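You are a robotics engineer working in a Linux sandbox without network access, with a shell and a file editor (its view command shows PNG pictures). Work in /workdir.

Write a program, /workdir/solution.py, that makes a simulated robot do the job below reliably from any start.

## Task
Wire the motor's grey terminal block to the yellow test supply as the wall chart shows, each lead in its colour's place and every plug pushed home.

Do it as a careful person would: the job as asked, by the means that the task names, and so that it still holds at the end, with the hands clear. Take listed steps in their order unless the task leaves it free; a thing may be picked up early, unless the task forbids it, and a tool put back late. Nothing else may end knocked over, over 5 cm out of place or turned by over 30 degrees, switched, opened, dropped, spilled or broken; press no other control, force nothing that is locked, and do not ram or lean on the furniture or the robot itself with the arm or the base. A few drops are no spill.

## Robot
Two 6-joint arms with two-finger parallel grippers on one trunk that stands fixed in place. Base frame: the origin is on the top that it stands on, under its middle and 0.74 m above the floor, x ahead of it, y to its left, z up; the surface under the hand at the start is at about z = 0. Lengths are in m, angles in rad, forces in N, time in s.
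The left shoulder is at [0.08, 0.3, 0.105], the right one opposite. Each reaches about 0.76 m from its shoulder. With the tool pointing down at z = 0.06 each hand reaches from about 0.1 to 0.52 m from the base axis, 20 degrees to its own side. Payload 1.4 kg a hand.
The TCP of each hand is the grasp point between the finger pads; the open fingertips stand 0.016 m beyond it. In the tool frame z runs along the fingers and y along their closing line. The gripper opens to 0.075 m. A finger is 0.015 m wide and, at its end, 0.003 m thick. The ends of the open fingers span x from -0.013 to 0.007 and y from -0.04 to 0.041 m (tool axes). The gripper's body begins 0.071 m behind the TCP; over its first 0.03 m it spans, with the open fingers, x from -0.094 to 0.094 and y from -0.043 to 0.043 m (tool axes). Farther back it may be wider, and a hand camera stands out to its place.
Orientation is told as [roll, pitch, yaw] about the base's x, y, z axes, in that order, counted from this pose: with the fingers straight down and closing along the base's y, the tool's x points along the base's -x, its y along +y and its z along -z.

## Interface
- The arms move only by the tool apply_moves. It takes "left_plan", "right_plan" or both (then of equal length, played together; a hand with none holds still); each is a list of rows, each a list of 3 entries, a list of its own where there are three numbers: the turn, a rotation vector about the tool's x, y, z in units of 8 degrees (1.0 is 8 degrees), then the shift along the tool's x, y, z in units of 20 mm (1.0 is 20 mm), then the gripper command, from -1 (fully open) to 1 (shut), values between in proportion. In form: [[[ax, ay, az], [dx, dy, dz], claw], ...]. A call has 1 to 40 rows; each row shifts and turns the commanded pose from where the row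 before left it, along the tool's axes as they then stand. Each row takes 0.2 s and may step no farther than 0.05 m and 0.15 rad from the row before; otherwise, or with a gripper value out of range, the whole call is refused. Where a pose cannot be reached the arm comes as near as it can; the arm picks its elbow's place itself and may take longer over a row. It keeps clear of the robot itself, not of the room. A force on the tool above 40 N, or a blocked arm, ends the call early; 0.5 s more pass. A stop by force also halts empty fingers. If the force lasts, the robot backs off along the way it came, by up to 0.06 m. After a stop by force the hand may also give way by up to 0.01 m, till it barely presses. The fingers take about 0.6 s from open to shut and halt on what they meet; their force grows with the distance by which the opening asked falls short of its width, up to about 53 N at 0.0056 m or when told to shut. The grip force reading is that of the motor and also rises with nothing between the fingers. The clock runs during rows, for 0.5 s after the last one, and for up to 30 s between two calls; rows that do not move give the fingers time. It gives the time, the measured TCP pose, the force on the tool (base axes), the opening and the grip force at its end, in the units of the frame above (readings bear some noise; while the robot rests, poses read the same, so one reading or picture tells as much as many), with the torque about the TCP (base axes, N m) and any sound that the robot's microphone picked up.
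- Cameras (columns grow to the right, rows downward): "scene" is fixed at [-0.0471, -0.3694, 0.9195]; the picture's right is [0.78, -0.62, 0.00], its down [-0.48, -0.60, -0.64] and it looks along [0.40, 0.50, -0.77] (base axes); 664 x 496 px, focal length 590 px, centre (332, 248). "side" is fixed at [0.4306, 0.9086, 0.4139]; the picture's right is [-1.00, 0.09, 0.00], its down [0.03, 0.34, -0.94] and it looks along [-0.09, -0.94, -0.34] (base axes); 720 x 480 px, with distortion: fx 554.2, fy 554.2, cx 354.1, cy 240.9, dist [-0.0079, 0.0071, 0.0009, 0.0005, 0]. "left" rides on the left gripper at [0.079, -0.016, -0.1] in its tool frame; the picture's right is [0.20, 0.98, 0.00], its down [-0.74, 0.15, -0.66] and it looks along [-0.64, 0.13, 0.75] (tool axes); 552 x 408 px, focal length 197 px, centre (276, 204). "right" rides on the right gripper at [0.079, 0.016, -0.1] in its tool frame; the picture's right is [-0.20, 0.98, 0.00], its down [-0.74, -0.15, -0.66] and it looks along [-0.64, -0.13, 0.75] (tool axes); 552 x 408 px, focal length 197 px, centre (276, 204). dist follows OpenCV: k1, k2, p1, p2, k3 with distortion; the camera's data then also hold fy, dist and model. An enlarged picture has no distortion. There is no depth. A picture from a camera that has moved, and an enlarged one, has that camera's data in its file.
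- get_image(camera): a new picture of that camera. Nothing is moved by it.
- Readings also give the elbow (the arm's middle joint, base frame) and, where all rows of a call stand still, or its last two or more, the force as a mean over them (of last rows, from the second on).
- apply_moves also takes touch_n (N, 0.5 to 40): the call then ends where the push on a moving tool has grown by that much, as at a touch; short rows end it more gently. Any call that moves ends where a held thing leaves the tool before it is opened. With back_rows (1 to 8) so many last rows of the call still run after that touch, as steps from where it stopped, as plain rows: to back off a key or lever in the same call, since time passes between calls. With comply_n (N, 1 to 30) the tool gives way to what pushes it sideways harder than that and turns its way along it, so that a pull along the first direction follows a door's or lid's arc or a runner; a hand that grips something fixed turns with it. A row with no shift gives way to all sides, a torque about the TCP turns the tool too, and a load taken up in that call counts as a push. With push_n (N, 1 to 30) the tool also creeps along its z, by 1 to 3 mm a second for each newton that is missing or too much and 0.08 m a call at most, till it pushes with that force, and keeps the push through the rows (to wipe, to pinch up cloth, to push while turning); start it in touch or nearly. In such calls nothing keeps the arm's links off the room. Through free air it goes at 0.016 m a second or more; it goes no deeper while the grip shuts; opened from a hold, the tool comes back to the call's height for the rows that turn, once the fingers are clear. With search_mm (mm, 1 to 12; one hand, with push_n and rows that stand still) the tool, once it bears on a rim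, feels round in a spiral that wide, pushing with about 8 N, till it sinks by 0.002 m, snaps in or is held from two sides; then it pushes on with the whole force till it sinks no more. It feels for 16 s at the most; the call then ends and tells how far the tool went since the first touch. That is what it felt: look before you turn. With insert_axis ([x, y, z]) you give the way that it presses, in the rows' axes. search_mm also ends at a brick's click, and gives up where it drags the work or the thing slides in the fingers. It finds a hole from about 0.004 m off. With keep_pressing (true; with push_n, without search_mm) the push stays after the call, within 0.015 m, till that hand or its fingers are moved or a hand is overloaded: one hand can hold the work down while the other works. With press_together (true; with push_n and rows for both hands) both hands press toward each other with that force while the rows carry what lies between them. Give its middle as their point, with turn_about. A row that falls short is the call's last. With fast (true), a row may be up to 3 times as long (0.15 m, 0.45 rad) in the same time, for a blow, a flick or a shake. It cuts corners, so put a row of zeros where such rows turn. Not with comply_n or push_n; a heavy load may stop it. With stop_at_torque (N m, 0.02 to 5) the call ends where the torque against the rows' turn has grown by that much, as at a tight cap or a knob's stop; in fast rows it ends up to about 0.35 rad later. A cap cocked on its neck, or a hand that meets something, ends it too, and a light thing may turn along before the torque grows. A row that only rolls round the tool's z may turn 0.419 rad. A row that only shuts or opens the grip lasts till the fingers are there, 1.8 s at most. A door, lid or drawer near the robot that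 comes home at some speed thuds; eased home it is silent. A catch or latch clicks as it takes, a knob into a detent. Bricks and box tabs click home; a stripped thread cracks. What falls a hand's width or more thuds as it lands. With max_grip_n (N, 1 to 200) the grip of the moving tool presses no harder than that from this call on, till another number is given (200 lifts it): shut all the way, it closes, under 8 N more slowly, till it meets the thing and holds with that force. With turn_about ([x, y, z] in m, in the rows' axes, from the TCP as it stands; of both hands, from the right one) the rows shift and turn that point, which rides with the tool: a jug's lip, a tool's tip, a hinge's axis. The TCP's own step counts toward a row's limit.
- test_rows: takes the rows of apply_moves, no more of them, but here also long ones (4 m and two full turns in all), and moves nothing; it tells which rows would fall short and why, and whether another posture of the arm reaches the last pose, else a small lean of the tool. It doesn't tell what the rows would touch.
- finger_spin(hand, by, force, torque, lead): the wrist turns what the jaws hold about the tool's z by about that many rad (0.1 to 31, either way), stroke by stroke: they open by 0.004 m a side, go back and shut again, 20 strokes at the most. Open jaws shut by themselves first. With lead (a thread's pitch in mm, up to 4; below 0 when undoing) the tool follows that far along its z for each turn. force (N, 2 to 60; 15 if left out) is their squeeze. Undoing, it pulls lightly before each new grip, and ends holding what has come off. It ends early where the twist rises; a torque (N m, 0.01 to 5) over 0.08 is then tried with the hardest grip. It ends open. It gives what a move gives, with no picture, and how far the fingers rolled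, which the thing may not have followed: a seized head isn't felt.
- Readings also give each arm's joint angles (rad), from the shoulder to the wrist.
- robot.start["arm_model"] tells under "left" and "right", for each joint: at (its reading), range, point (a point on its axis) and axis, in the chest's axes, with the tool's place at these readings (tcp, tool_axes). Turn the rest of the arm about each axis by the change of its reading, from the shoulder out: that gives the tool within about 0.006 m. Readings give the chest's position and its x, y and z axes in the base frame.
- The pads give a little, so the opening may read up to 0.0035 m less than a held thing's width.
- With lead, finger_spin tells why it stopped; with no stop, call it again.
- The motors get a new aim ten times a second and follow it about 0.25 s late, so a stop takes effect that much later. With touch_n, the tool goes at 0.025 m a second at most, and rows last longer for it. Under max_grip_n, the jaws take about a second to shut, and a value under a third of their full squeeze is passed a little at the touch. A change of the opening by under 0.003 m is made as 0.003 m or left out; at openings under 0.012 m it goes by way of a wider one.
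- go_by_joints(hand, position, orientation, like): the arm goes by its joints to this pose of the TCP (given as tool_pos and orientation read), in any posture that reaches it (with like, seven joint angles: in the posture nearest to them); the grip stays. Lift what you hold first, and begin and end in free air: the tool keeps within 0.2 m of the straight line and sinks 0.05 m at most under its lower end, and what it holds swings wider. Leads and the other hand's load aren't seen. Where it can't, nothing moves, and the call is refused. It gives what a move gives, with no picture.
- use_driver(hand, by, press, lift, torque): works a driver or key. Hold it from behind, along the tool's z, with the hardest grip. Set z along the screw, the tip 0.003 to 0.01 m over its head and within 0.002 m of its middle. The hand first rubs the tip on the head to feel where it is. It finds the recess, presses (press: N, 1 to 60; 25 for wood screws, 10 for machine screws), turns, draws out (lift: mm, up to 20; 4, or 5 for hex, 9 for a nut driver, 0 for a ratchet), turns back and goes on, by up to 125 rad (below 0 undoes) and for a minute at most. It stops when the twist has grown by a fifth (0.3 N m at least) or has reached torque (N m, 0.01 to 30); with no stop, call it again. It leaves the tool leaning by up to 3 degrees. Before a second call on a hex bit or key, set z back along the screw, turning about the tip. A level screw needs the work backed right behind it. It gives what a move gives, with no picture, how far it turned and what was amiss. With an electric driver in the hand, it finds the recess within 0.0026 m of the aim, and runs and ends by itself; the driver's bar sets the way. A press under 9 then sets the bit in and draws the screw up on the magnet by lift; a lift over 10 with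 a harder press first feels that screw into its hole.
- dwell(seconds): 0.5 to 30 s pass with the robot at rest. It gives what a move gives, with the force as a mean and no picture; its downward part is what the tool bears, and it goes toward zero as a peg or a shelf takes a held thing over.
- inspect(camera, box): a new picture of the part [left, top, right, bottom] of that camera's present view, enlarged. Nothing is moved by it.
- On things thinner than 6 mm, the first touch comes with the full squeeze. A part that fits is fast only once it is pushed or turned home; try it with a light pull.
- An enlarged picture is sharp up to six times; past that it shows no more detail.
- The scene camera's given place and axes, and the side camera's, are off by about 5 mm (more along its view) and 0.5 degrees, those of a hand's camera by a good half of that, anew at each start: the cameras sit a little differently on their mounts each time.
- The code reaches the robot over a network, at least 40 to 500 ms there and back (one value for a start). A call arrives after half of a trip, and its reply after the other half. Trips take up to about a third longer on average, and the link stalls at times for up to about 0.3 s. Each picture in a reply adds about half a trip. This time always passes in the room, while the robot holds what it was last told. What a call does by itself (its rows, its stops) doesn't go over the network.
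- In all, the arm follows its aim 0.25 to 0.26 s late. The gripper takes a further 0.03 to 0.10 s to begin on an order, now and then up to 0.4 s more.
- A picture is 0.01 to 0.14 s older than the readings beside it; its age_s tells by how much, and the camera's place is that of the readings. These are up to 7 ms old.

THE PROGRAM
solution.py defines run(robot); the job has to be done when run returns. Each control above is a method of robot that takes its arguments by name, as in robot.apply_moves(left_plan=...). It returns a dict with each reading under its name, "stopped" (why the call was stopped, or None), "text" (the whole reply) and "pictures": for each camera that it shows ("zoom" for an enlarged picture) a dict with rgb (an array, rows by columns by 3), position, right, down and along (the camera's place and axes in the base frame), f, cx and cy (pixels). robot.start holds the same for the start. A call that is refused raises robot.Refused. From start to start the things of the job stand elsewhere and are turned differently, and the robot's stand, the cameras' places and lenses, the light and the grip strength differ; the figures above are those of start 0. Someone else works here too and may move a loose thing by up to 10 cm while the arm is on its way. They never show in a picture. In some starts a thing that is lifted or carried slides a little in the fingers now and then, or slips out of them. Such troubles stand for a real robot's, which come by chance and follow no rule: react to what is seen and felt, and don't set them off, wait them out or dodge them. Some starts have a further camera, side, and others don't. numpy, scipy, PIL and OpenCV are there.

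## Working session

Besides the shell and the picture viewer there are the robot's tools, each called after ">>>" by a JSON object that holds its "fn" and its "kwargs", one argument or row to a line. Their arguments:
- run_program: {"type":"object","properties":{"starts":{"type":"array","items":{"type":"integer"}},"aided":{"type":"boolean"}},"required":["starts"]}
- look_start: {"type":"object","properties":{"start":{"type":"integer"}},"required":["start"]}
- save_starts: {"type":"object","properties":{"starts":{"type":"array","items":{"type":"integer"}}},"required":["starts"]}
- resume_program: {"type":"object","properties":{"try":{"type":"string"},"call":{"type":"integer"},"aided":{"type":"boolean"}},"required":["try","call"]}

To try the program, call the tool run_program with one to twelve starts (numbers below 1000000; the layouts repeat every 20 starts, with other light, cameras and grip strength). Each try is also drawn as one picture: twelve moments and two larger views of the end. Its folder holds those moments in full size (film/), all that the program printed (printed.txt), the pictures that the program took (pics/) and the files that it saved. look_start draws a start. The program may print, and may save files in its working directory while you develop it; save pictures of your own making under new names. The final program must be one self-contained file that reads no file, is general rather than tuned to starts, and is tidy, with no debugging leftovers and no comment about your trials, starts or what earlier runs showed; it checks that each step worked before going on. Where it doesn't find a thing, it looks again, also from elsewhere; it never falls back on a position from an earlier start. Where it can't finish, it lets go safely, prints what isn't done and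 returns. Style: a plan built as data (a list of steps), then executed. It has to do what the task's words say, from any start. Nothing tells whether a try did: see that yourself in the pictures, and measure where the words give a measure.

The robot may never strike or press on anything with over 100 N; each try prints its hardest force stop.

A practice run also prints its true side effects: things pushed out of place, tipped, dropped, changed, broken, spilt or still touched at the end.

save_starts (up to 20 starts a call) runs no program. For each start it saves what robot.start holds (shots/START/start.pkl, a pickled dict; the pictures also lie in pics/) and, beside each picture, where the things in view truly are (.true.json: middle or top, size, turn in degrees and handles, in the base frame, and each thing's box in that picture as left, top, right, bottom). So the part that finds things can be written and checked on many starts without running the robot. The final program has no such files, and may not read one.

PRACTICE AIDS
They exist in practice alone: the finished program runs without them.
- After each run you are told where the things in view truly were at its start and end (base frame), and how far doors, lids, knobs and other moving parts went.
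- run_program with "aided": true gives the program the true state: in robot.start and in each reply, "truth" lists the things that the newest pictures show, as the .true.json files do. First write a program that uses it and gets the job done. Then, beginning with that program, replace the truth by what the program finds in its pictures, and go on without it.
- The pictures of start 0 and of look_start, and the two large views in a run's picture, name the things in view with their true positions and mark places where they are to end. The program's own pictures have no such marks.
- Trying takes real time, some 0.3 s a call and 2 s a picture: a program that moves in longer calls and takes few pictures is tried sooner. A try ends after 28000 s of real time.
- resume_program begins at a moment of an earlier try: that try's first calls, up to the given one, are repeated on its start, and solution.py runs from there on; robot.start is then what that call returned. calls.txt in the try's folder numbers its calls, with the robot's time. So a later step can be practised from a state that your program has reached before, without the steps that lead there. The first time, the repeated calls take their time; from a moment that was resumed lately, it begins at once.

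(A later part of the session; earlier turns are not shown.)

View /workdir/v/a.png

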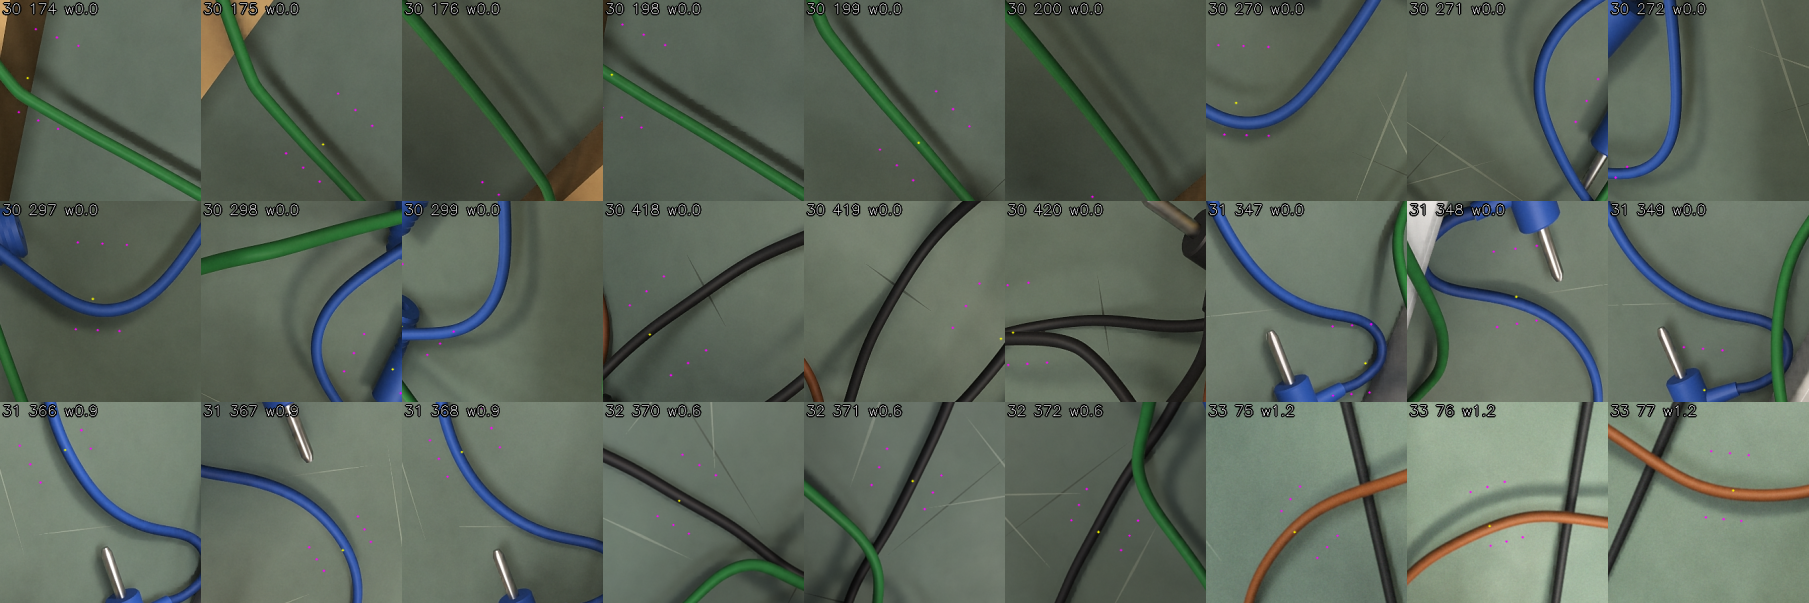

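```bash
cd /workdir; cat mk.sh; wc -l src/*.py; cat src/a_head.py src/b_arm.py src/c_view.py
```

```text
cd /workdir; cat src/[a-y]_*.py > prog.py; cat prog.py src/${1:-z_dev}.py > solution.py
  102 src/a_head.py
  250 src/b_arm.py
  131 src/c_view.py
  272 src/d_plug.py
  133 src/e_bench.py
  289 src/f_job.py
  299 src/g_handler.py
  273 src/h_wirer.py
   49 src/i_plan.py
   48 src/z_data.py
   12 src/z_dev.py
   23 src/z_self.py
 1881 total
"""Wire the motor's terminal block to the test supply as the wall chart shows.

One arm does the work. It calibrates itself on the sockets, then takes the plugs one by one:
it picks a plug up by its rear end, turns it upright in the fingers by leaning its pin on the
side of a wooden rack, guides the pin into its socket by eye and pushes it home.
"""
from collections import Counter, namedtuple
from contextlib import suppress
from copy import copy
from itertools import product

import cv2
import numpy as np
from scipy.optimize import least_squares
from scipy.sparse.csgraph import dijkstra
from scipy.spatial import cKDTree, distance_matrix
from scipy.spatial.transform import Rotation

# The parts' dimensions (m).
SOCKET_PITCH, DISC_RADIUS, RING_HEIGHT = 0.042, 0.008, 0.0008
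SUPPLY_TOP, BLOCK_TOP = 0.055, 0.040
RACK_TOP, RACK_LENGTH, RACK_WIDTH, RACK_PITCH, RACK_HOLE = 0.024, 0.15, 0.025, 0.038, 0.0023
BODY_RADIUS, BODY_LENGTH, PIN_RADIUS, PIN_LENGTH, TIP_RADIUS = 0.00645, 0.031, 0.002, 0.018, 0.0013
BOSS_FROM_REAR, BOSS_REACH, BOSS_RADIUS, REAR_RADIUS, REAR_HOLE = 0.020, 0.0155, 0.003, 0.006, 0.0022
CORD_LENGTH = 0.42

SOCKETS = ('L', 'N', 'E', 'F1', 'F2', 'B1', 'B2', 'FR')
UP = np.array([0.0, 0.0, 1.0])


class Trouble(Exception):
    """A step did not work out."""


# ---------------------------------------------------------------------------- geometry

def unit(v):
    return v / np.linalg.norm(v, axis=-1, keepdims=True)


def dot(a, b):
    return np.sum(a * b, axis=-1)


def apply(matrix, vector):
    return np.einsum('...ij,...j->...i', matrix, np.asarray(vector, float))


def stack(*parts):
    return np.stack(np.broadcast_arrays(*parts), axis=-1)


def level(angle):
    """The horizontal unit vector with this heading."""
    return stack(np.cos(angle), np.sin(angle), 0.0)


def heading(v):
    return np.arctan2(v[..., 1], v[..., 0])


def turn(axis, angle):
    """Rotation matrices about the x (0), y (1) or z (2) axis."""
    matrix = np.zeros(np.shape(angle) + (3, 3))
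    i, j = (axis + 1) % 3, (axis + 2) % 3
    matrix[..., axis, axis] = 1
    matrix[..., i, i] = matrix[..., j, j] = np.cos(angle)
    matrix[..., j, i] = np.sin(angle)
    matrix[..., i, j] = -np.sin(angle)
    return matrix


def from_vector(vector):
    return Rotation.from_rotvec(vector).as_matrix()


def to_vector(matrix):
    return Rotation.from_matrix(matrix).as_rotvec()


def grid(*values):
    """All combinations of the values, as one flat array for each."""
    return [axis.ravel() for axis in np.meshgrid(*values, indexing='ij')]


def from_segment(points, start, end):
    """The distances of a set of points from a line segment."""
    points, way = points - start[..., None, :], (end - start)[..., None, :]
    return np.linalg.norm(points - np.clip(dot(points, way) / dot(way, way), 0, 1)[..., None] * way, axis=-1)


def search(score, starts, spread, rounds=9, size=300):
    """The best parameters and their score: the best starts are varied at random, ever less."""
    random, tried = np.random.default_rng(0), np.asarray(starts, float)
    for shrink in np.geomspace(1, 0.04, rounds):
        best = tried[np.argsort(-score(tried))[:10]]
        changes = shrink * np.asarray(spread) * random.normal(size=(size, len(spread)))
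        tried = np.vstack([best, best[random.integers(len(best), size=size)] + changes])
    scores = score(tried)
    return tried[np.argmax(scores)], scores.max()


# ---------------------------------------------------------------------------- the arm

HANG = np.diag([-1.0, 1.0, -1.0])
SHOULDER, UPPER_ARM = np.array([0.02, 0, 0.105]), np.array([0, 0, 0.264])
FOREARM, WRIST_LINK = np.array([0.245, 0, 0.06]), np.array([0, 0, -0.074])
WRIST_TO_TCP = np.array([0.044, 0, 0.1663])
LOWEST = np.array([-2.58, -1.536, 0.035, -1.536, -1.536, -2.059])
HIGHEST = np.array([2.58, 2.059, 3.054, 1.536, 1.536, 2.059])
STIFFNESS = np.array([80.0, 80, 80, 10, 10, 10])
FRICTION = np.array([5, 13, 9, 10, 9, 7]) / 1000
SHAKE = np.outer([1.8, -1.6, 1.3, -1.1, 0.9, -0.7, 0.4, 0], FRICTION * [1, 1, -1, 1, -1, 1])
USUAL_ERRORS = np.r_[np.zeros(6), 0.02, 0, 0.03, 0.01]
OPEN = 0.075
FINGER = np.array([  # along a finger from its end: z, the lowest and the highest x, and the thickness
    (0.016, -0.005, 0.007, 0.003), (0.004, -0.017, 0.007, 0.005), (-0.008, -0.029, 0.008, 0.007),
    (-0.022, -0.043, 0.009, 0.011), (-0.036, -0.06, 0.011, 0.016), (-0.046, -0.096, 0.012, 0.018)])
PALM = np.vstack([stack(*grid(np.linspace(-0.096, 0.012, 5), np.linspace(-0.045, 0.045, 5), -0.062)),
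                  stack(*grid((0.05, 0.094), (-0.03, 0, 0.03), -0.09))])
BULK = np.array([  # balls that the robot keeps off its own body: x, y, z in the tool frame, and the radius
    (0, 0.02, 0.004, 0.008), (0, -0.02, 0.004, 0.008), (-0.067, 0.043, -0.065, 0.03), (-0.067, -0.043, -0.065, 0.03),
    (-0.004, 0.053, -0.056, 0.014), (-0.004, -0.053, -0.056, 0.014), (-0.056, 0, -0.159, 0.042),
    (0.084, -0.02, -0.107, 0.018)])
TRUNK = ((np.array([0.025, 0, 0]), np.array([-0.127, 0, 0.4]), 0.033),  # its pole and foot: two ends and a radius
         (np.array([-0.019, 0, 0]), np.array([-0.019, 0, 0.029]), 0.072))


def finger_profile(z):
    return [np.interp(-z, -FINGER[:, 0], column) for column in FINGER.T[1:]]


def fingers_meet(points, opening, spare):
    """Which of the points, in the tool frame, lie between or in the fingers."""
    x, y, z = np.moveaxis(points, -1, 0)
    low, high, thickness = finger_profile(z)
    return (x > low - spare) & (x < high + spare) & (np.abs(y) < opening / 2 + thickness + spare) & (z < 0.016 + spare)


class Arm:
    """One arm. Joints and poses are true ones; the calibration links them to the readings."""

    def __init__(self, robot, hand):
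        self.robot, self.hand = robot, hand
        self.side = 1 if hand == 'left' else -1
        self.base = np.array([0.06, 0.3 * self.side, 0])
        self.errors, self.bias = USUAL_ERRORS, np.zeros(6)
        self.reply = robot.start
        self.aim = None
        self.opening = OPEN

    def links(self, q):
        """The elbow, the wrist's two joints and the tool's axes."""
        plane = turn(2, q[..., 0])
        elbow = self.base + apply(plane, SHOULDER + apply(turn(1, q[..., 1]), UPPER_ARM))
        knuckle = elbow + apply(plane @ turn(1, q[..., 1] + q[..., 2] - np.pi / 2), FOREARM)
        bent = plane @ turn(1, q[..., 1:4].sum(-1) - np.pi)
        axes = bent @ turn(0, q[..., 4]) @ turn(2, q[..., 5]) @ HANG
        return elbow, knuckle, knuckle + apply(bent, WRIST_LINK), axes

    def forward(self, q):
        wrist, axes = self.links(q)[2:]
        return wrist + apply(axes, WRIST_TO_TCP), axes

    def inverse(self, place, axes):
        """The joints for a pose; the elbow is straight where it is out of reach."""
        wrist = place - apply(axes, WRIST_TO_TCP) - self.base
        yaw = heading(wrist)
        local = turn(2, -yaw) @ axes @ HANG
        pitch = np.arctan2(local[..., 0, 2], local[..., 2, 2])
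        out = np.hypot(wrist[..., 0], wrist[..., 1]) - WRIST_LINK[2] * np.sin(pitch) - SHOULDER[0]
        high = wrist[..., 2] - WRIST_LINK[2] * np.cos(pitch) - SHOULDER[2]
        upper, fore, span = UPPER_ARM[2], np.linalg.norm(FOREARM), np.hypot(out, high)
        cosines = np.array([(upper ** 2 + span ** 2 - fore ** 2) / (2 * upper * span),
                            (span ** 2 - upper ** 2 - fore ** 2) / (2 * upper * fore)]).clip(-1, 1)
        shoulder = np.arctan2(out, high) - np.arccos(cosines[0])
        elbow = np.arctan2(FOREARM[2], FOREARM[0]) + np.arccos(cosines[1])
        return stack(yaw, shoulder, elbow, pitch + np.pi - shoulder - elbow,
                     np.arcsin(np.clip(-local[..., 1, 2], -1, 1)),
                     np.arctan2(local[..., 1, 0], local[..., 1, 1]))

    def error(self, q, errors=None):
        """True minus read joints: an offset for each, and a sag under the arm's weight."""
        errors = self.errors if errors is None else errors
        elbow, knuckle, wrist, axes = self.links(q)
        out, palm = level(q[..., 0]), wrist + 0.07 * axes[..., 2]
        levers = stack(0.0, dot(elbow + knuckle - 2 * self.base, out) / 2, dot(knuckle - elbow, out),
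                       dot(palm - knuckle, out), dot(wrist - palm, np.cross(UP, out)), 0.0)
        return errors[:6] + levers * np.r_[0, errors[6:], 0]

    def margin(self, q):
        """How far the joints are from their ends, from a straight elbow and from a touch of the body (rad)."""
        read = q - self.error(q)
        elbow, _, wrist, axes = self.links(read)
        shoulder = self.base + apply(turn(2, read[..., 0]), SHOULDER)
        balls = wrist[..., None, :] + (WRIST_TO_TCP + BULK[:, :3] * [1, self.side, 1]) @ np.swapaxes(axes, -1, -2)
        gap = np.min([(from_segment(balls, start, end) - radius - BULK[:, 3]).min(-1) for start, end, radius in (
            (self.base, shoulder, 0.047), (shoulder, elbow, 0.041), *TRUNK)], 0)
        ends = np.minimum(read - LOWEST, HIGHEST - read).min(-1)
        return np.min([ends, read[..., 2] - 0.5, 10 * (gap - 0.004)], 0)

    def jacobian(self, q, point):
        place, axes = self.forward(q + np.vstack([np.zeros(6), 1e-5 * np.eye(6)]))
        moved = place + apply(axes, point)
        return (moved[1:] - moved[0]).T / 1e-5

    def outline(self, q, opening):
        """Points on the hand's surface, in the base frame."""
        z, share, side = grid((0.016, 0.01, 0.004, -0.002, -0.008, -0.022, -0.036, -0.046), (0, 0.5, 1), (-1, 1))
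        low, high, thickness = finger_profile(z)
        points = np.vstack([stack(low + share * (high - low), side * (opening / 2 + thickness), z), PALM])
        place, axes = self.forward(q)
        return place[..., None, :] + points @ np.swapaxes(axes, -1, -2)

    def reading(self, name):
        return self.reply[f'{self.hand}_{name}']

    def read_pose(self):
        axes = Rotation.from_euler('xyz', self.reading('orientation')).as_matrix() @ HANG
        return np.array(self.reading('tool_pos')), axes

    def joints(self):
        read = self.inverse(*self.read_pose())
        return read + self.error(read)

    def pose(self):
        return self.forward(self.joints())

    def command(self, q):
        """The pose to ask for so that the joints truly come to q."""
        return self.forward(q - self.error(q - self.error(q)) - self.bias)

    def jump(self, q):
        """Go to q by the joints; the commanded pose is known afresh from there."""
        place, axes = self.command(q)
        angles = Rotation.from_matrix(axes @ HANG).as_euler('xyz')
        self.reply = self.robot.go_by_joints(
            hand=self.hand, position=place.tolist(), orientation=angles.tolist())
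        self.aim = q

    def rows(self, path):
        places, axes = self.command(np.vstack([self.aim, *path]))
        back = np.swapaxes(axes[:-1], -1, -2)
        turns = to_vector(back @ axes[1:]) / np.radians(8)
        shifts = apply(back, np.diff(places, axis=0)) / 0.02
        claw = float(1 - 2 * self.opening / OPEN)
        return [[a.tolist(), b.tolist(), claw] for a, b in zip(turns, shifts)]

    def play(self, path, **options):
        """Run through these joints, one row each, and return the replies' text."""
        text = ''
        for first in range(0, len(path), 40):
            part = path[first:first + 40]
            self.reply = self.robot.apply_moves(**{f'{self.hand}_plan': self.rows(part)}, **options)
            self.aim = part[-1]
            text += self.reply['text']
            if self.reply['stopped'] or 'out of reach' in self.reply['text']:
                reason = self.reply['stopped'] or 'out of reach'
                self.aim = self.joints()
                with suppress(self.robot.Refused):
                    self.jump(self.aim)
                raise Trouble(f'the arm stopped: {reason}')
        return text

    def through(self, *goals, step=0.04, start=None):
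        """A path through the goals, straight in the joints, with rows of at most step."""
        path, last = [], self.aim if start is None else start
        for goal in goals:
            places, axes = self.forward(np.linspace(last, goal, 17))
            shift = np.linalg.norm(np.diff(places, axis=0), axis=1).max()
            spin = np.linalg.norm(to_vector(np.swapaxes(axes[:-1], 1, 2) @ axes[1:]), axis=1).max()
            count = int(16 * max(shift / step, spin / 0.14)) + 1
            path += list(np.linspace(last, goal, count + 1)[1:])
            last = goal
        return path

    def shifted(self, q, shift):
        """The joints with the tool shifted; it leans outward as far as the wrist needs."""
        place, axes = self.forward(q)
        leans = np.array([0] + [sign * angle for angle in np.arange(0.05, 0.8, 0.05) for sign in (-1, 1)])
        plane = turn(2, q[0])
        options = self.inverse(place + shift, plane @ turn(1, leans) @ plane.T @ axes)
        usable = np.flatnonzero(self.margin(options) > 0.02)
        if not usable.size:
            raise Trouble('the way is out of reach')
        return options[usable[0]]

    def line(self, q, shift, step=0.02):
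        """A straight path that begins at q."""
        count = int(np.linalg.norm(shift) / 0.02) + 1
        goals = [self.shifted(q, shift * (k + 1) / count) for k in range(count)]
        return [q] + self.through(*goals, step=step, start=q)

    def settle(self, q):
        """Go to q with a fading shake, which frees the joints of their friction and shows their bias."""
        for _ in range(2):
            self.play(self.through(q + SHAKE[0], step=0.02) + list(q + SHAKE[1:]))
            change = np.clip(self.joints() - q + self.bias, -0.03, 0.03) - self.bias
            self.bias, self.aim = self.bias + change, q + change
            if np.all(np.abs(change) < 0.7 * FRICTION):
                break

    def glide(self, path, load=0.0):
        """Run through a path, leading each joint by its friction and by this load (N m)."""
        steps = np.diff([2 * path[0] - path[1], *path], axis=0)
        lead = FRICTION * np.tanh(8 * steps / (np.abs(steps).max(1, keepdims=True) + 1e-9))
        self.play(self.through(*(path + lead + load / STIFFNESS)))

    def place_of(self, point):
        place, axes = self.pose()
        return place + axes @ point

    def relax(self):
        """Ask for the joints as they are, so that the arm pushes on nothing."""
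        self.play(self.through(self.joints()))

    def trim(self, point, goal, way=None, within=0.0005):
        """Bend the wrist until a point of the tool would come to the goal by going on this way.

        Without a way, it is the one that the shoulder alone gives. Tells whether it had to.
        """
        for count in range(7):
            q = self.joints()
            rates = self.jacobian(q, point)
            rates = stack(rates[:, 3], rates[:, 4], rates[:, 1] if way is None else way)
            bend = np.linalg.solve(rates, goal - self.place_of(point))[:2]
            wanted = np.abs(bend) * np.linalg.norm(rates[:, :2], axis=0) > within
            if not wanted.any() or np.abs(bend).max() > 0.15:
                break
            lead = np.sign(bend) * np.maximum(np.sign(bend) * (self.aim - q)[3:5], 0.6 * FRICTION[3:5])
            q[3:5] += wanted * (bend + lead)
            self.play([q])
        self.relax()
        return count > 0

    def nod(self, point, height, tries=3):
        """Bring a point of the tool to this height by the shoulder alone."""
        for _ in range(tries):
            q, miss = self.joints(), height - self.place_of(point)[2]
            if abs(miss) < 0.002:
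                break
            change = miss / self.jacobian(q, point)[2, 1]
            goal = self.aim.copy()
            goal[1] = q[1] + change + np.sign(change) * max(np.sign(change) * (self.aim - q)[1], FRICTION[1])
            self.play(self.through(goal, step=0.005) + [goal])

    def grip(self, opening, force=200):
        self.opening = opening
        self.play([self.aim] * 2, max_grip_n=force)
        return self.reading('grip_width')


# ---------------------------------------------------------------------------- pictures

WIDTH, HEIGHT = 552, 408
WIDE_BOX, HAND_BOX, HELD_BOX = (138, 20, 414, 224), (198, 120, 368, 246), (220, 124, 339, 212)
FINGERTIPS = np.array([[0.007, -0.039, 0.014], [0.007, 0.039, 0.014]])


class View:
    """A picture and the place and axes (right, down, along) of its camera."""

    def __init__(self, picture):
        self.rgb, self.focal = picture['rgb'], picture['f']
        self.centre = np.array([picture['cx'], picture['cy']]) - 0.5
        self.place = np.array(picture['position'])
        self.axes = stack(picture['right'], picture['down'], picture['along'])
        self.read = self.joints = None

    def moved(self, place, axes):
        view = copy(self)
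        view.place, view.axes = place, axes
        return view

    def project(self, points):
        local = (points - self.place) @ self.axes
        return self.centre + self.focal * local[..., :2] / np.maximum(local[..., 2:], 1e-3)

    def slopes(self, pixels):
        return (pixels - self.centre) / self.focal

    def rays(self, pixels):
        slopes = self.slopes(pixels)
        return unit(stack(slopes[..., 0], slopes[..., 1], 1.0) @ self.axes.T)

    def at_height(self, pixels, height):
        rays = self.rays(pixels)
        return self.place + rays * (height - self.place[2]) / np.minimum(rays[..., 2:], -1e-3)

    def scale(self, point):
        """Pixels to the metre at this point."""
        return self.focal / ((point - self.place) @ self.axes[:, 2])


def sample(image, pixels, outside=0.0):
    """The image's values at pixels of any shape."""
    flat = np.asarray(pixels, np.float32).reshape(-1, 2)
    padded = np.pad(flat, ((0, 1024 - len(flat) % 1024), (0, 0))).reshape(-1, 1024, 2)
    values = cv2.remap(image, padded, None, cv2.INTER_LINEAR, borderValue=(outside,) * 4)
    return values.reshape(-1, *image.shape[2:])[:len(flat)].reshape(pixels.shape[:-1] + image.shape[2:])


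def blur(image, sigma):
    return cv2.GaussianBlur(image.astype(np.float32), (0, 0), sigma)


class Camera:
    """The camera on a hand."""

    def __init__(self, arm):
        self.arm = arm
        self.whole = View(arm.reply['pictures'][arm.hand])
        place, axes = arm.read_pose()
        self.nominal = (self.whole.place - place) @ axes, axes.T @ self.whole.axes
        self.errors = np.zeros(6)

    def mount(self, errors=None):
        """The camera's place and axes in the tool frame."""
        errors = self.errors if errors is None else errors
        return self.nominal[0] + errors[:3], self.nominal[1] @ from_vector(errors[3:])

    def pose(self, q, errors=None):
        place, axes = self.arm.forward(q)
        offset, turned = self.mount(errors)
        return place + apply(axes, offset), axes @ turned

    def take(self, box):
        view = View(self.arm.robot.inspect(camera=self.arm.hand, box=[int(v) for v in box])['pictures']['zoom'])
        axes = view.axes @ self.nominal[1].T
        view.read = self.arm.inverse(view.place - axes @ self.nominal[0], axes)
        view.joints = view.read + self.arm.error(view.read)
        view.place, view.axes = self.pose(view.joints)
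        return view

    def zoom(self, point, half_height):
        """An enlarged picture around a point."""
        self.whole.place, self.whole.axes = self.pose(self.arm.joints())
        half = np.clip(half_height * self.whole.scale(point), HEIGHT / 12, HEIGHT / 2)
        half = np.array([half * WIDTH / HEIGHT, half])
        middle = np.clip(self.whole.project(point), half, np.array([WIDTH, HEIGHT]) - half)
        return self.take(np.round(np.r_[middle - half, middle + half]))


def dark_spots(view, height, radius):
    """The middles of the dark round spots of about this radius on a level surface."""
    grey = blur(view.rgb[..., :2].mean(2), 0.6)
    size = int(4 * radius * view.focal / (view.place[2] - height)) | 1
    ground = cv2.morphologyEx(grey, cv2.MORPH_CLOSE, np.ones((size, size), np.uint8))
    spots = []
    for limit in (0.55, 0.7, 0.85):
        for outline in cv2.findContours(np.uint8(grey < limit * ground), cv2.RETR_LIST, cv2.CHAIN_APPROX_NONE)[0]:
            if len(outline) < 14:
                continue
            points = view.at_height(outline[:, 0].astype(float), height)
            weights = np.linalg.lstsq(stack(2 * points[:, 0], 2 * points[:, 1], 1.0),
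                                      dot(points[:, :2], points[:, :2]), rcond=None)[0]
            middle = np.r_[weights[:2], height]
            radii = np.linalg.norm(points - middle, axis=1)
            if not 0.7 < radii.mean() / radius < 1.3 or radii.std() > 0.04 * radius + 0.35 / view.scale(middle):
                continue
            circle = radii.mean() * level(np.linspace(0, 2 * np.pi, 24, endpoint=False))
            hole, dark, around = (sample(grey, view.project(middle + k * circle)) for k in (0.1, 0.7, 1.4))
            if np.percentile(around, 20) > 1.2 * max(np.percentile(dark, 80), 1.1 * hole.mean()) and all(
                    np.linalg.norm(middle - spot) > radius for spot in spots):
                spots.append(middle)
    return np.array(spots).reshape(-1, 3)


def fingertips(views):
    """The picture slopes of the two open fingertips, which alone stay dark in all views."""
    grey = blur(np.percentile([view.rgb.mean(2) for view in views], 85, axis=0), 0.7)
    tips = []
    for left, right in ((0, WIDTH // 2), (WIDTH // 2, WIDTH)):
        part = grey[HEIGHT // 2:, left:right]
        limit = (np.percentile(part, 2) + np.median(part)) / 2
        count, labels, stats, _ = cv2.connectedComponentsWithStats(np.uint8(part < limit))
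        if count < 2:
            raise Trouble('the fingertips are not seen')
        rows, columns = np.nonzero(labels == 1 + np.argmax(stats[1:, cv2.CC_STAT_AREA]))
        tips.append([left + columns[rows <= rows.min() + 2].mean(), HEIGHT // 2 + rows.min() - 0.5])
    return views[0].slopes(np.array(tips))
```

```bash
cd /workdir; cat src/d_plug.py src/e_bench.py
```

```text
# ---------------------------------------------------------------------------- colours and plugs

COLOURS = ('brown', 'blue', 'black', 'green')
PAD = np.array([-0.001, 0, 0.0095])  # where the fingers press on a plug, in the tool frame
HOLD = 0.005  # how far that is from the plug's rear


def tints(rgb):
    """The logarithms of green over red, of green over blue, and of the brightness."""
    red, green, blue = np.log(np.moveaxis(blur(rgb, 0.8), -1, 0) + 6)
    return stack(green - red, green - blue, (red + green + blue) / 3)


def ramp(value, low, high):
    return np.clip((value - low) / (high - low), 0, 1).astype(np.float32)


def paint(view, white, scale):
    """For each colour of lead, and for wood, how surely each pixel shows it (0 to 1)."""
    a, b, light = np.moveaxis(tints(view.rgb) - np.r_[white, 0].astype(np.float32), -1, 0)
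    size = int(0.024 * scale) | 1
    dark = cv2.morphologyEx(light, cv2.MORPH_CLOSE, np.ones((size, size), np.uint8)) - light
    return {
        'brown': np.minimum(ramp(-a - 0.5 * b, 0.07, 0.16), ramp(-a, 0.1, 0.28)),
        'blue': ramp(-b, 0.08, 0.42),
        'green': np.minimum(ramp(a, 0.25, 0.55), ramp(b, 0.1, 0.3)),
        'black': np.minimum(ramp(dark - 2.5 * (a + b), -0.1, 0.4) * ramp(dark, 0.15, 0.4),
                            ramp(np.hypot(a, b), 0.28, 0.16)),
        'wood': np.min([ramp(-a - 0.5 * b, 0.16, 0.09), ramp(b, 0.15, 0.27), ramp(b, 0.95, 0.8),
                        ramp(a, 0.02, -0.06)], 0)}


class Plug:
    """One pose of a plug, or many: the middle of its body, and the ways to its pin and to its cord."""

    def __init__(self, middle, axis, boss):
        self.middle, self.axis, self.boss = middle, axis, boss

    @classmethod
    def at(cls, x):
        """From a place, a heading, a dip and a roll."""
        axes = turn(2, x[..., 3]) @ turn(1, x[..., 4]) @ turn(0, x[..., 5])
        return cls(x[..., :3], axes[..., 0], axes[..., 1])

    def along(self, distance):
        """The point on the axis so far from the rear."""
        return self.middle + (distance - BODY_LENGTH / 2) * self.axis

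    def tip(self):
        return self.along(BODY_LENGTH + PIN_LENGTH)

    def outlet(self):
        return self.along(BOSS_FROM_REAR) + BOSS_REACH * self.boss

    def covers(self, view, points):
        """Which of the points the view shows on the plug or at its edge."""
        body = self.along(np.linspace(0.003, BODY_LENGTH - 0.003, 9)[:, None])
        spots = np.vstack([body, self.outlet() - np.outer((0, 0.004, 0.008), self.boss)])
        radii = np.r_[[BODY_RADIUS + 0.003] * 9, [BOSS_RADIUS + 0.0025] * 3]
        gaps = np.cross(unit(points - view.place)[:, None], spots - view.place)
        return (np.linalg.norm(gaps, axis=2) < radii).any(1)


def flanks(eye, start, end, radius, count=6):
    """Points on a cylinder's two straight edges as the eye sees them, and the outward ways there."""
    side = unit(np.cross(end - start, start - eye))[..., None, :]
    line = start[..., None, :] + np.linspace(0, 1, count)[:, None] * (end - start)[..., None, :]
    ways = side * np.repeat([1, -1], count)[:, None]
    return np.concatenate([line, line], -2) + radius * ways, ways


def cap(eye, middle, outward, radius, count=5, width=0.8):
    """Points on the outline of a cylinder's end as the eye sees it, and the outward ways there."""
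    sight = unit(middle - eye)
    slant = dot(sight, outward)[..., None]
    side = unit(np.cross(outward, sight))
    near, ahead = np.sign(slant) * np.cross(outward, side), unit(outward - slant * sight)
    across = np.linspace(-width, width, count)[:, None]
    bulge = np.sqrt(1 - across ** 2)
    points = middle[..., None, :] + radius * (across * side[..., None, :] + bulge * near[..., None, :])
    return points, unit(across * (np.abs(slant) * side)[..., None, :] + bulge * ahead[..., None, :])


def contrast(view, image, edge, step):
    """The image's values just inside an edge less those just outside."""
    points, ways = edge
    inner, outer = (sample(image, view.project(points + shift * ways), np.nan) for shift in (-step, step))
    return np.nan_to_num(inner - outer)


def body_score(view, mask, plug):
    rear, front = plug.along(0), plug.along(BODY_LENGTH)
    edges = (flanks(view.place, plug.along(0.002), plug.along(BODY_LENGTH - 0.002), BODY_RADIUS),
             cap(view.place, rear, -plug.axis, BODY_RADIUS), cap(view.place, front, plug.axis, BODY_RADIUS))
    inside = flanks(view.place, plug.along(0.004), plug.along(BODY_LENGTH - 0.004), 0.4 * BODY_RADIUS, 4)[0]
    steps = np.concatenate([contrast(view, mask, edge, 0.0016) for edge in edges], -1)
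    return 0.7 * steps.mean(-1) + 0.3 * sample(mask, view.project(inside)).mean(-1)


def boss_score(view, mask, plug):
    edge = flanks(view.place, plug.outlet() - 0.006 * plug.boss, plug.outlet(), BOSS_RADIUS, 3)
    sides = contrast(view, mask, edge, 0.0016)
    return np.minimum(sides[..., :3], sides[..., 3:]).mean(-1)


def end_marks(view, plug):
    """How clearly a pin shows before the body, and how clearly ribs show on its rear."""
    image = np.log(blur(view.rgb, 0.0003 * view.scale(plug.middle)) + 15)
    side = unit(np.cross(plug.axis, plug.middle - view.place))
    offsets = np.linspace(-0.005, 0.005, 21)[:, None, None] * side
    pin = plug.along(np.linspace(BODY_LENGTH + 0.004, BODY_LENGTH + 0.015, 12)[:, None])
    across = np.median(sample(image, view.project(pin + offsets)), axis=1)
    shine = np.minimum(*(np.linalg.norm(across[5:-5] - ground, axis=1) for ground in across[[0, -1]])).max()
    ribs = plug.along(np.linspace(0.002, 0.013, 45)[:, None]) + BODY_RADIUS * np.cross(side, plug.axis)
    along = sample(image, view.project(ribs + 0.4 * offsets)).mean((0, 2))
    return shine, np.median(np.abs(along[5:-5] - (along[:-10] + along[10:]) / 2))


def fit_plug(views, masks, guess):
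    """The plug that the masks show near the guess, how well it fits, and how sure its pin's end is."""
    masks = [blur(mask, 0.0007 * view.scale(guess)) for view, mask in zip(views, masks)]
    doubt = 1 if len(views) == 1 else 0.25

    def body(x):
        plug = Plug.at(x)
        low = x[..., 2] - BODY_LENGTH / 2 * np.abs(np.sin(x[..., 4])) - BODY_RADIUS * np.abs(np.cos(x[..., 4]))
        unlikely = (40 * np.maximum(-0.002 - low, 0) + doubt * 8 * np.clip(low - 0.003, 0, 0.01)
                    + doubt * 0.2 * np.minimum(np.abs(plug.axis[..., 2]), 0.5))
        return np.mean([body_score(view, mask, plug) for view, mask in zip(views, masks)], 0) - unlikely

    x, y, z = grid(*[np.arange(-0.03, 0.0301, 0.003)] * 2, np.arange(BODY_RADIUS, max(0.066, guess[2] + 0.02), 0.005))
    places = stack(guess[0] + x, guess[1] + y, z)
    thick = np.min([sample(blur(mask, 0.004 * view.scale(guess)), view.project(places))
                    for view, mask in zip(views, masks)], 0)
    places = places[np.argsort(2 * np.hypot(x, y) + 3 * doubt * z - thick)[:40]]
    index, angle, dip = grid(np.arange(len(places)), np.radians(np.arange(0, 180, 20)), np.radians([0, -35, 35, 75]))
    best, quality = search(body, np.c_[places[index], angle, dip, 0 * dip], [0.003, 0.003, 0.003, 0.2, 0.15, 0])
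    choices = []
    for x in (best, best * [1, 1, 1, 1, -1, 1] + [0, 0, 0, np.pi, 0, 0]):
        rolled = x + np.outer(np.radians(np.arange(0, 360, 10)), np.eye(6)[5])
        plugs = Plug.at(rolled)
        bosses = np.mean([boss_score(view, mask, plugs) for view, mask in zip(views, masks)], 0)
        bosses -= plugs.outlet()[:, 2] < -0.002
        plug = Plug.at(rolled[np.argmax(bosses)])
        shine, ribs = np.mean([end_marks(view, plug) for view in views], 0)
        choices.append((bosses.max() + 0.6 * shine + 6 * ribs, plug))
    (worse, _), (better, plug) = sorted(choices, key=lambda choice: choice[0])
    return plug, quality, better - worse


def refit_plug(view, mask, plug):
    """The plug as one more view shows it, shifted and turned on the level, and how well it fits."""
    mask = blur(mask, 0.0007 * view.scale(plug.middle))

    def moved(x):
        spin = turn(2, x[..., 2])
        return Plug(plug.middle + x * [1, 1, 0], apply(spin, plug.axis), apply(spin, plug.boss))

    def score(x):
        return body_score(view, mask, moved(x)) + 0.2 * boss_score(view, mask, moved(x))

    across = np.arange(-0.008, 0.0081, 0.002)
    best, quality = search(score, stack(*grid(across, across, 0.0)), [0.001, 0.001, 0.05])
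    return moved(best), quality


def lumps(view, mask, height, least, most):
    """The places where the mask shows something whose half width lies in this range."""
    depth = cv2.distanceTransform(np.uint8(blur(mask, 1.0) > 0.45), cv2.DIST_L2, 5)
    depth = blur(depth, 1.5)
    rows, columns = np.nonzero((depth > 2) & (depth >= cv2.dilate(depth, np.ones((15, 15), np.uint8))))
    points = view.at_height(stack(columns, rows).astype(float), height)
    half = depth[rows, columns] / view.scale(points)
    return points[(half > least) & (half < most)]


def hull(views, masks, middle, reach):
    """The points in the space around the middle that the masks cover wherever they are in view."""
    across = np.arange(-reach, reach, 0.002)
    points = stack(*grid(across + middle[0], across + middle[1], np.arange(0.002, 0.07, 0.002)))
    values = np.array([sample(blur(mask, 1.5), view.project(points), np.nan) for view, mask in zip(views, masks)])
    return points[((values > 0.7).sum(0) >= 2) & ~(values < 0.4).any(0)]


def held_plug(x):
    """A plug in the tool frame, from its tilt in the fingers' plane, two shifts, the hold and a skew."""
    tilt, shift, aside, hold, skew = np.moveaxis(x, -1, 0)
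    axis = unit(stack(np.sin(tilt), skew, np.cos(tilt)))
    middle = PAD + stack(shift * np.cos(tilt), aside, -shift * np.sin(tilt))
    return Plug(middle + (BODY_LENGTH / 2 - hold)[..., None] * axis, axis, None)


def edge_field(view):
    """For each pixel, how clearly an edge runs there, as a vector with twice the angle of its normal."""
    down, right = np.gradient(np.log(blur(view.rgb, 0.9) + 12), axis=(0, 1))
    field = stack(dot(right, right) - dot(down, down), 2 * dot(right, down))
    strength = np.linalg.norm(field, axis=-1) ** 0.5 + 1e-6
    nearby = cv2.dilate(strength, np.ones((5, 5))) + 2 * np.median(strength)
    return field / (strength * nearby)[..., None]


def edge_match(view, field, edge):
    """How well each set of points lies on edges that run across their outward ways."""
    points, ways = edge
    pixels = view.project(points)
    x, y = np.moveaxis(unit(view.project(points + 0.001 * ways) - pixels), -1, 0)
    return np.maximum(dot(sample(field, pixels), stack(x * x - y * y, 2 * x * y)), 0).mean(-1)


def fit_held(views, masks, tilts):
    """The plug between the fingers, near one of these tilts, and how well it fits the views (tool frame)."""
    view, eye = views[0], views[0].place
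    mask, sharp = blur(np.mean(masks, 0), 2), np.mean([edge_field(one) for one in views], 0)

    def score(x, field):
        plug, odd = held_plug(x), (x[:, 1:] - [0, 0, HOLD, 0]) / [0.002, 0.001, 0.004, 0.06]
        rear, front = plug.along(0), plug.along(BODY_LENGTH)
        brow, sides = cap(eye, front, plug.axis, BODY_RADIUS, 8), flanks(eye, plug.along(0.02), front, BODY_RADIUS, 4)
        core = plug.middle[:, None] + np.linspace(-0.012, 0.012, 5)[:, None] * plug.axis[:, None]
        open_rear = dot(unit(rear - eye), plug.axis) > 0.15
        parts = [(0.16, brow), (0.14, sides), (0.14, cap(eye, rear, -plug.axis, REAR_RADIUS, 5, 0.6)),
                 (0.05 * open_rear, cap(eye, rear, plug.axis, REAR_HOLE, 4)),
                 (0.05 * open_rear, cap(eye, rear, -plug.axis, REAR_HOLE, 4)),
                 (0.14, flanks(eye, plug.along(0.039), plug.along(0.0455), PIN_RADIUS, 4)),
                 (0.06, flanks(eye, plug.along(0.047), plug.along(0.048), 0.0016, 2)),
                 (0.1, cap(eye, plug.tip(), plug.axis, TIP_RADIUS, 3, 0.6)),
                 (-0.08, flanks(eye, plug.along(0.051), plug.along(0.052), 0.0018, 2))]
        return (sum(weight * edge_match(view, field, edge) for weight, edge in parts) - 0.004 * dot(odd, odd)
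                + 0.1 * sample(mask, view.project(core)).mean(-1)
                + 0.08 * sum(contrast(view, mask, edge, 0.0012).mean(-1) for edge in (brow, sides)))

    def brow_of(x):
        plug = held_plug(x)
        return cap(eye, plug.along(BODY_LENGTH), plug.axis, BODY_RADIUS, 3)[0][:, 1]

    soft, fine = 1.6 * blur(sharp, 2), [0.015, 0.0005, 0.0003, 0.0005, 0.02]
    tilt, shift, hold = grid(tilts, np.arange(-0.003, 0.0031, 0.001), np.arange(0.001, 0.012, 0.001))
    rough = search(lambda x: score(x, soft), stack(tilt, shift, 0.0005, hold, 0.0), 2 * np.array(fine))[0]
    # The body's front edge is sure: swing the plug about it, and slide it along the line of sight.
    swing, slide = grid(np.arange(-0.3, 0.3, 0.012), np.arange(-0.08, 0.08, 0.005))
    x, brow = rough + np.outer(swing, np.eye(5)[0]), brow_of(rough[None])
    x[:, 1:4] += apply(turn(1, -x[:, 0]), brow + slide[:, None] * (brow - eye) - brow_of(x)) * [1, 1, -1]
    best, quality = search(lambda x: score(x, sharp), search(lambda x: score(x, soft), x, fine, rounds=4)[:1], fine, rounds=10)
    return held_plug(best), quality


def fit_socket(view, guess, reach):
    """The middle of the socket's dark disc near the guess, and how clear its rim is."""
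    image = np.log(blur(view.rgb[..., :2].mean(2), 0.0002 * view.scale(guess)) + 15)
    ways = level(np.linspace(0, 2 * np.pi, 48, endpoint=False))

    def score(x):
        rim = stack(x[:, 0], x[:, 1], guess[2])[:, None] + DISC_RADIUS * ways
        return np.clip(-contrast(view, image, (rim, ways), 0.0005), -0.3, 1).mean(-1)

    across = np.arange(-reach, reach, 0.0007)
    best, quality = search(score, guess[:2] + stack(*grid(across, across)), [0.0005, 0.0005], rounds=5, size=100)
    return np.r_[best, guess[2]], quality


def fit_standing(views, masks, middle):
    """How much higher than with its middle here an upright plug shows, and how well it fits."""
    masks = [blur(mask, 0.0007 * view.scale(middle)) for view, mask in zip(views, masks)]

    def score(x):
        plug = Plug(middle + x, -UP + 0 * x, None)
        return np.mean([body_score(view, mask, plug) for view, mask in zip(views, masks)], 0) - 20 * np.hypot(x[:, 0], x[:, 1])

    best, quality = search(score, stack(0.0, 0.0, np.arange(-0.003, PIN_LENGTH, 0.001)), [0.001] * 3)
    return best[2], quality


# ---------------------------------------------------------------------------- the bench

class Row:
    """Evenly spaced sockets or holes, counted from the left. The pose is x, y, z and heading."""

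    def __init__(self, count, pitch, top, radius):
        self.count, self.pitch, self.top, self.radius = count, pitch, top, radius
        self.pose, self.proven = None, False

    def points(self, pose=None):
        pose = self.pose if pose is None else pose
        return pose[:3] + np.outer(self.pitch * (np.arange(self.count) - (self.count - 1) / 2), level(pose[3]))

    def solid(self, length, before, behind):
        """The box around the row: so long, and reaching so far to the robot and away from it."""
        middle = self.pose[:3] + level(self.pose[3] + np.pi / 2) * (behind - before) / 2
        return Solid(middle, self.pose[3], length, before + behind, self.pose[2])


class Solid:
    """An upright box that stands on the bench."""

    def __init__(self, middle, angle, length, width, top):
        self.middle, self.axes = np.r_[middle[:2], top / 2], turn(2, angle)
        self.half = np.array([length, width, top]) / 2

    def distance(self, points):
        beyond = np.abs((points - self.middle) @ self.axes) - self.half
        return np.linalg.norm(np.maximum(beyond, 0), axis=-1) + np.minimum(beyond.max(-1), 0)

    def hides(self, eye, points):
        """Whether the box lies between the eye and each of the points."""
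        start, way = (eye - self.middle) @ self.axes, (points - eye) @ self.axes + 1e-9
        near, far = (-self.half - start) / way, (self.half - start) / way
        enter, leave = np.minimum(near, far).max(-1), np.maximum(near, far).min(-1)
        return (enter < leave) & (enter < 1) & (leave > 0)


class Bench:
    """What stands fixed around the arm."""

    def __init__(self, arm):
        self.supply = Row(3, SOCKET_PITCH, SUPPLY_TOP, DISC_RADIUS)
        self.block = Row(5, SOCKET_PITCH, BLOCK_TOP, DISC_RADIUS)
        self.racks = []
        self.plugged = {}
        self.body = [Solid(arm.base, 0, 0.08, 0.08, 0.16), Solid(np.array([-0.2, 0]), 0, 0.49, 0.09, 0.5)]
        self.other_arm = Solid(arm.base * [1, -1, 1], 0, 0.2, 0.2, 0.45)

    def rows(self):
        return [row for row in (self.supply, self.block, *self.racks) if row.pose is not None]

    def socket(self, name):
        return np.vstack([self.supply.points(), self.block.points()])[SOCKETS.index(name)]

    def white(self, views):
        """The tint that the grey block's top has in these views."""
        top = self.block.points()[:, None] + 0.013 * level(np.arange(8) * np.pi / 4)
        values = np.concatenate([sample(tints(view.rgb), view.project(top), np.nan) for view in views]).reshape(-1, 3)
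        return np.median(values[values[:, 2] < np.log(235), :2], axis=0)

    def boxes(self):
        """The idle arm, the supply, the block, the motor, the wall and the rear of the next workplace."""
        solids = [self.other_arm]
        if self.supply.pose is not None:
            solids.append(self.supply.solid(0.147, 0.045, 0.04))
        if self.block.pose is not None:
            middle, angle = self.block.pose[:3], self.block.pose[3]
            ahead = level(angle + np.pi / 2)
            solids += [self.block.solid(0.23, 0.045, 0.04),
                       Solid(middle + 0.15 * ahead, angle, 0.2, 0.16, 0.135),
                       Solid(middle + 0.37 * ahead, angle, 2.0, 0.2, 1.0),
                       Solid(middle + 0.17 * ahead + 0.54 * level(angle), angle, 0.6, 0.2, 0.3)]
        return solids

    def solids(self):
        plugs = [Solid(self.socket(name), 0, 0.018, 0.018, self.socket(name)[2] + BODY_LENGTH)
                 for name in self.plugged]
        racks = [rack.solid(RACK_LENGTH, RACK_WIDTH / 2, RACK_WIDTH / 2) for rack in self.racks]
        return self.boxes() + racks + plugs

    def clearance(self, points):
        """The least distance of each set of points from the solids."""
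        return np.min([solid.distance(points).min(-1) for solid in self.solids()], axis=0)

    def space(self, points):
        """The distance of each point from the solids and from the robot's body."""
        return np.min([solid.distance(points) for solid in self.body + self.solids()], axis=0)

    def front(self):
        """The level way from the sockets toward the robot."""
        return level(self.block.pose[3] - np.pi / 2)

    def middle(self):
        """The middle of the open part of the bench before the sockets."""
        return (self.supply.pose[:3] + self.block.pose[:3]) / 2 * [1, 1, 0] + 0.16 * self.front()

    def on_bench(self, points):
        """Which of the points lie in that open part."""
        local = (points - self.middle()) @ turn(2, heading(self.front()))
        return (np.abs(local[..., :2]) < [0.24, 0.4]).all(-1) & np.all(
            [solid.distance(points) > 0 for solid in self.body + self.boxes()], 0)

    def hides(self, eye, points):
        return np.any([solid.hides(eye, points) for solid in self.body + self.solids()], 0)

    def shows(self, view, points):
        """Which of the points lie in the view's picture with no fixed thing before them."""
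        pixels = view.project(points)
        inside = ((pixels > 0) & (pixels < np.array(view.rgb.shape[1::-1]) - 1)).all(-1)
        return inside & ~np.any([solid.hides(view.place, points) for solid in self.body + self.boxes()], 0)


def fit_rack(views, masks, guess):
    """The pose of the rack that the wood masks show near the guess, and how well it fits."""
    along, across = np.linspace(-0.06, 0.06, 7), np.array([-0.006, 0.006])
    edge = np.r_[[(x, side * RACK_WIDTH / 2, 0) for x in along for side in (-1, 1)],
                 [(side * RACK_LENGTH / 2, y, 0) for y in across for side in (-1, 1, -1, 1)]]
    ways = np.trunc(edge / [RACK_LENGTH / 2, RACK_WIDTH / 2, 1] * 1.001)

    def score(x):
        inner, outer = (stack(x[:, 0], x[:, 1], RACK_TOP)[:, None] + (edge + step * ways) @ turn(2, -x[:, 2])
                        for step in (-0.004, 0.004))
        steps = np.array([sample(mask, view.project(inner), np.nan) - np.minimum(*(
            sample(mask, view.project(outer * [1, 1, level]), np.nan) for level in (0, 1)))
            for view, mask in zip(views, masks)])
        return (np.nansum(steps, 0) / np.maximum(np.isfinite(steps).sum(0), 1)).mean(-1)

    angle, shift = grid(np.radians(np.arange(0, 180, 6)), np.arange(-0.07, 0.071, 0.01))
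    best, quality = search(score, np.c_[guess[:2] + shift[:, None] * level(angle)[:, :2], angle], [0.005, 0.005, 0.05])
    return np.r_[best[:2], RACK_TOP, best[2]], quality
```

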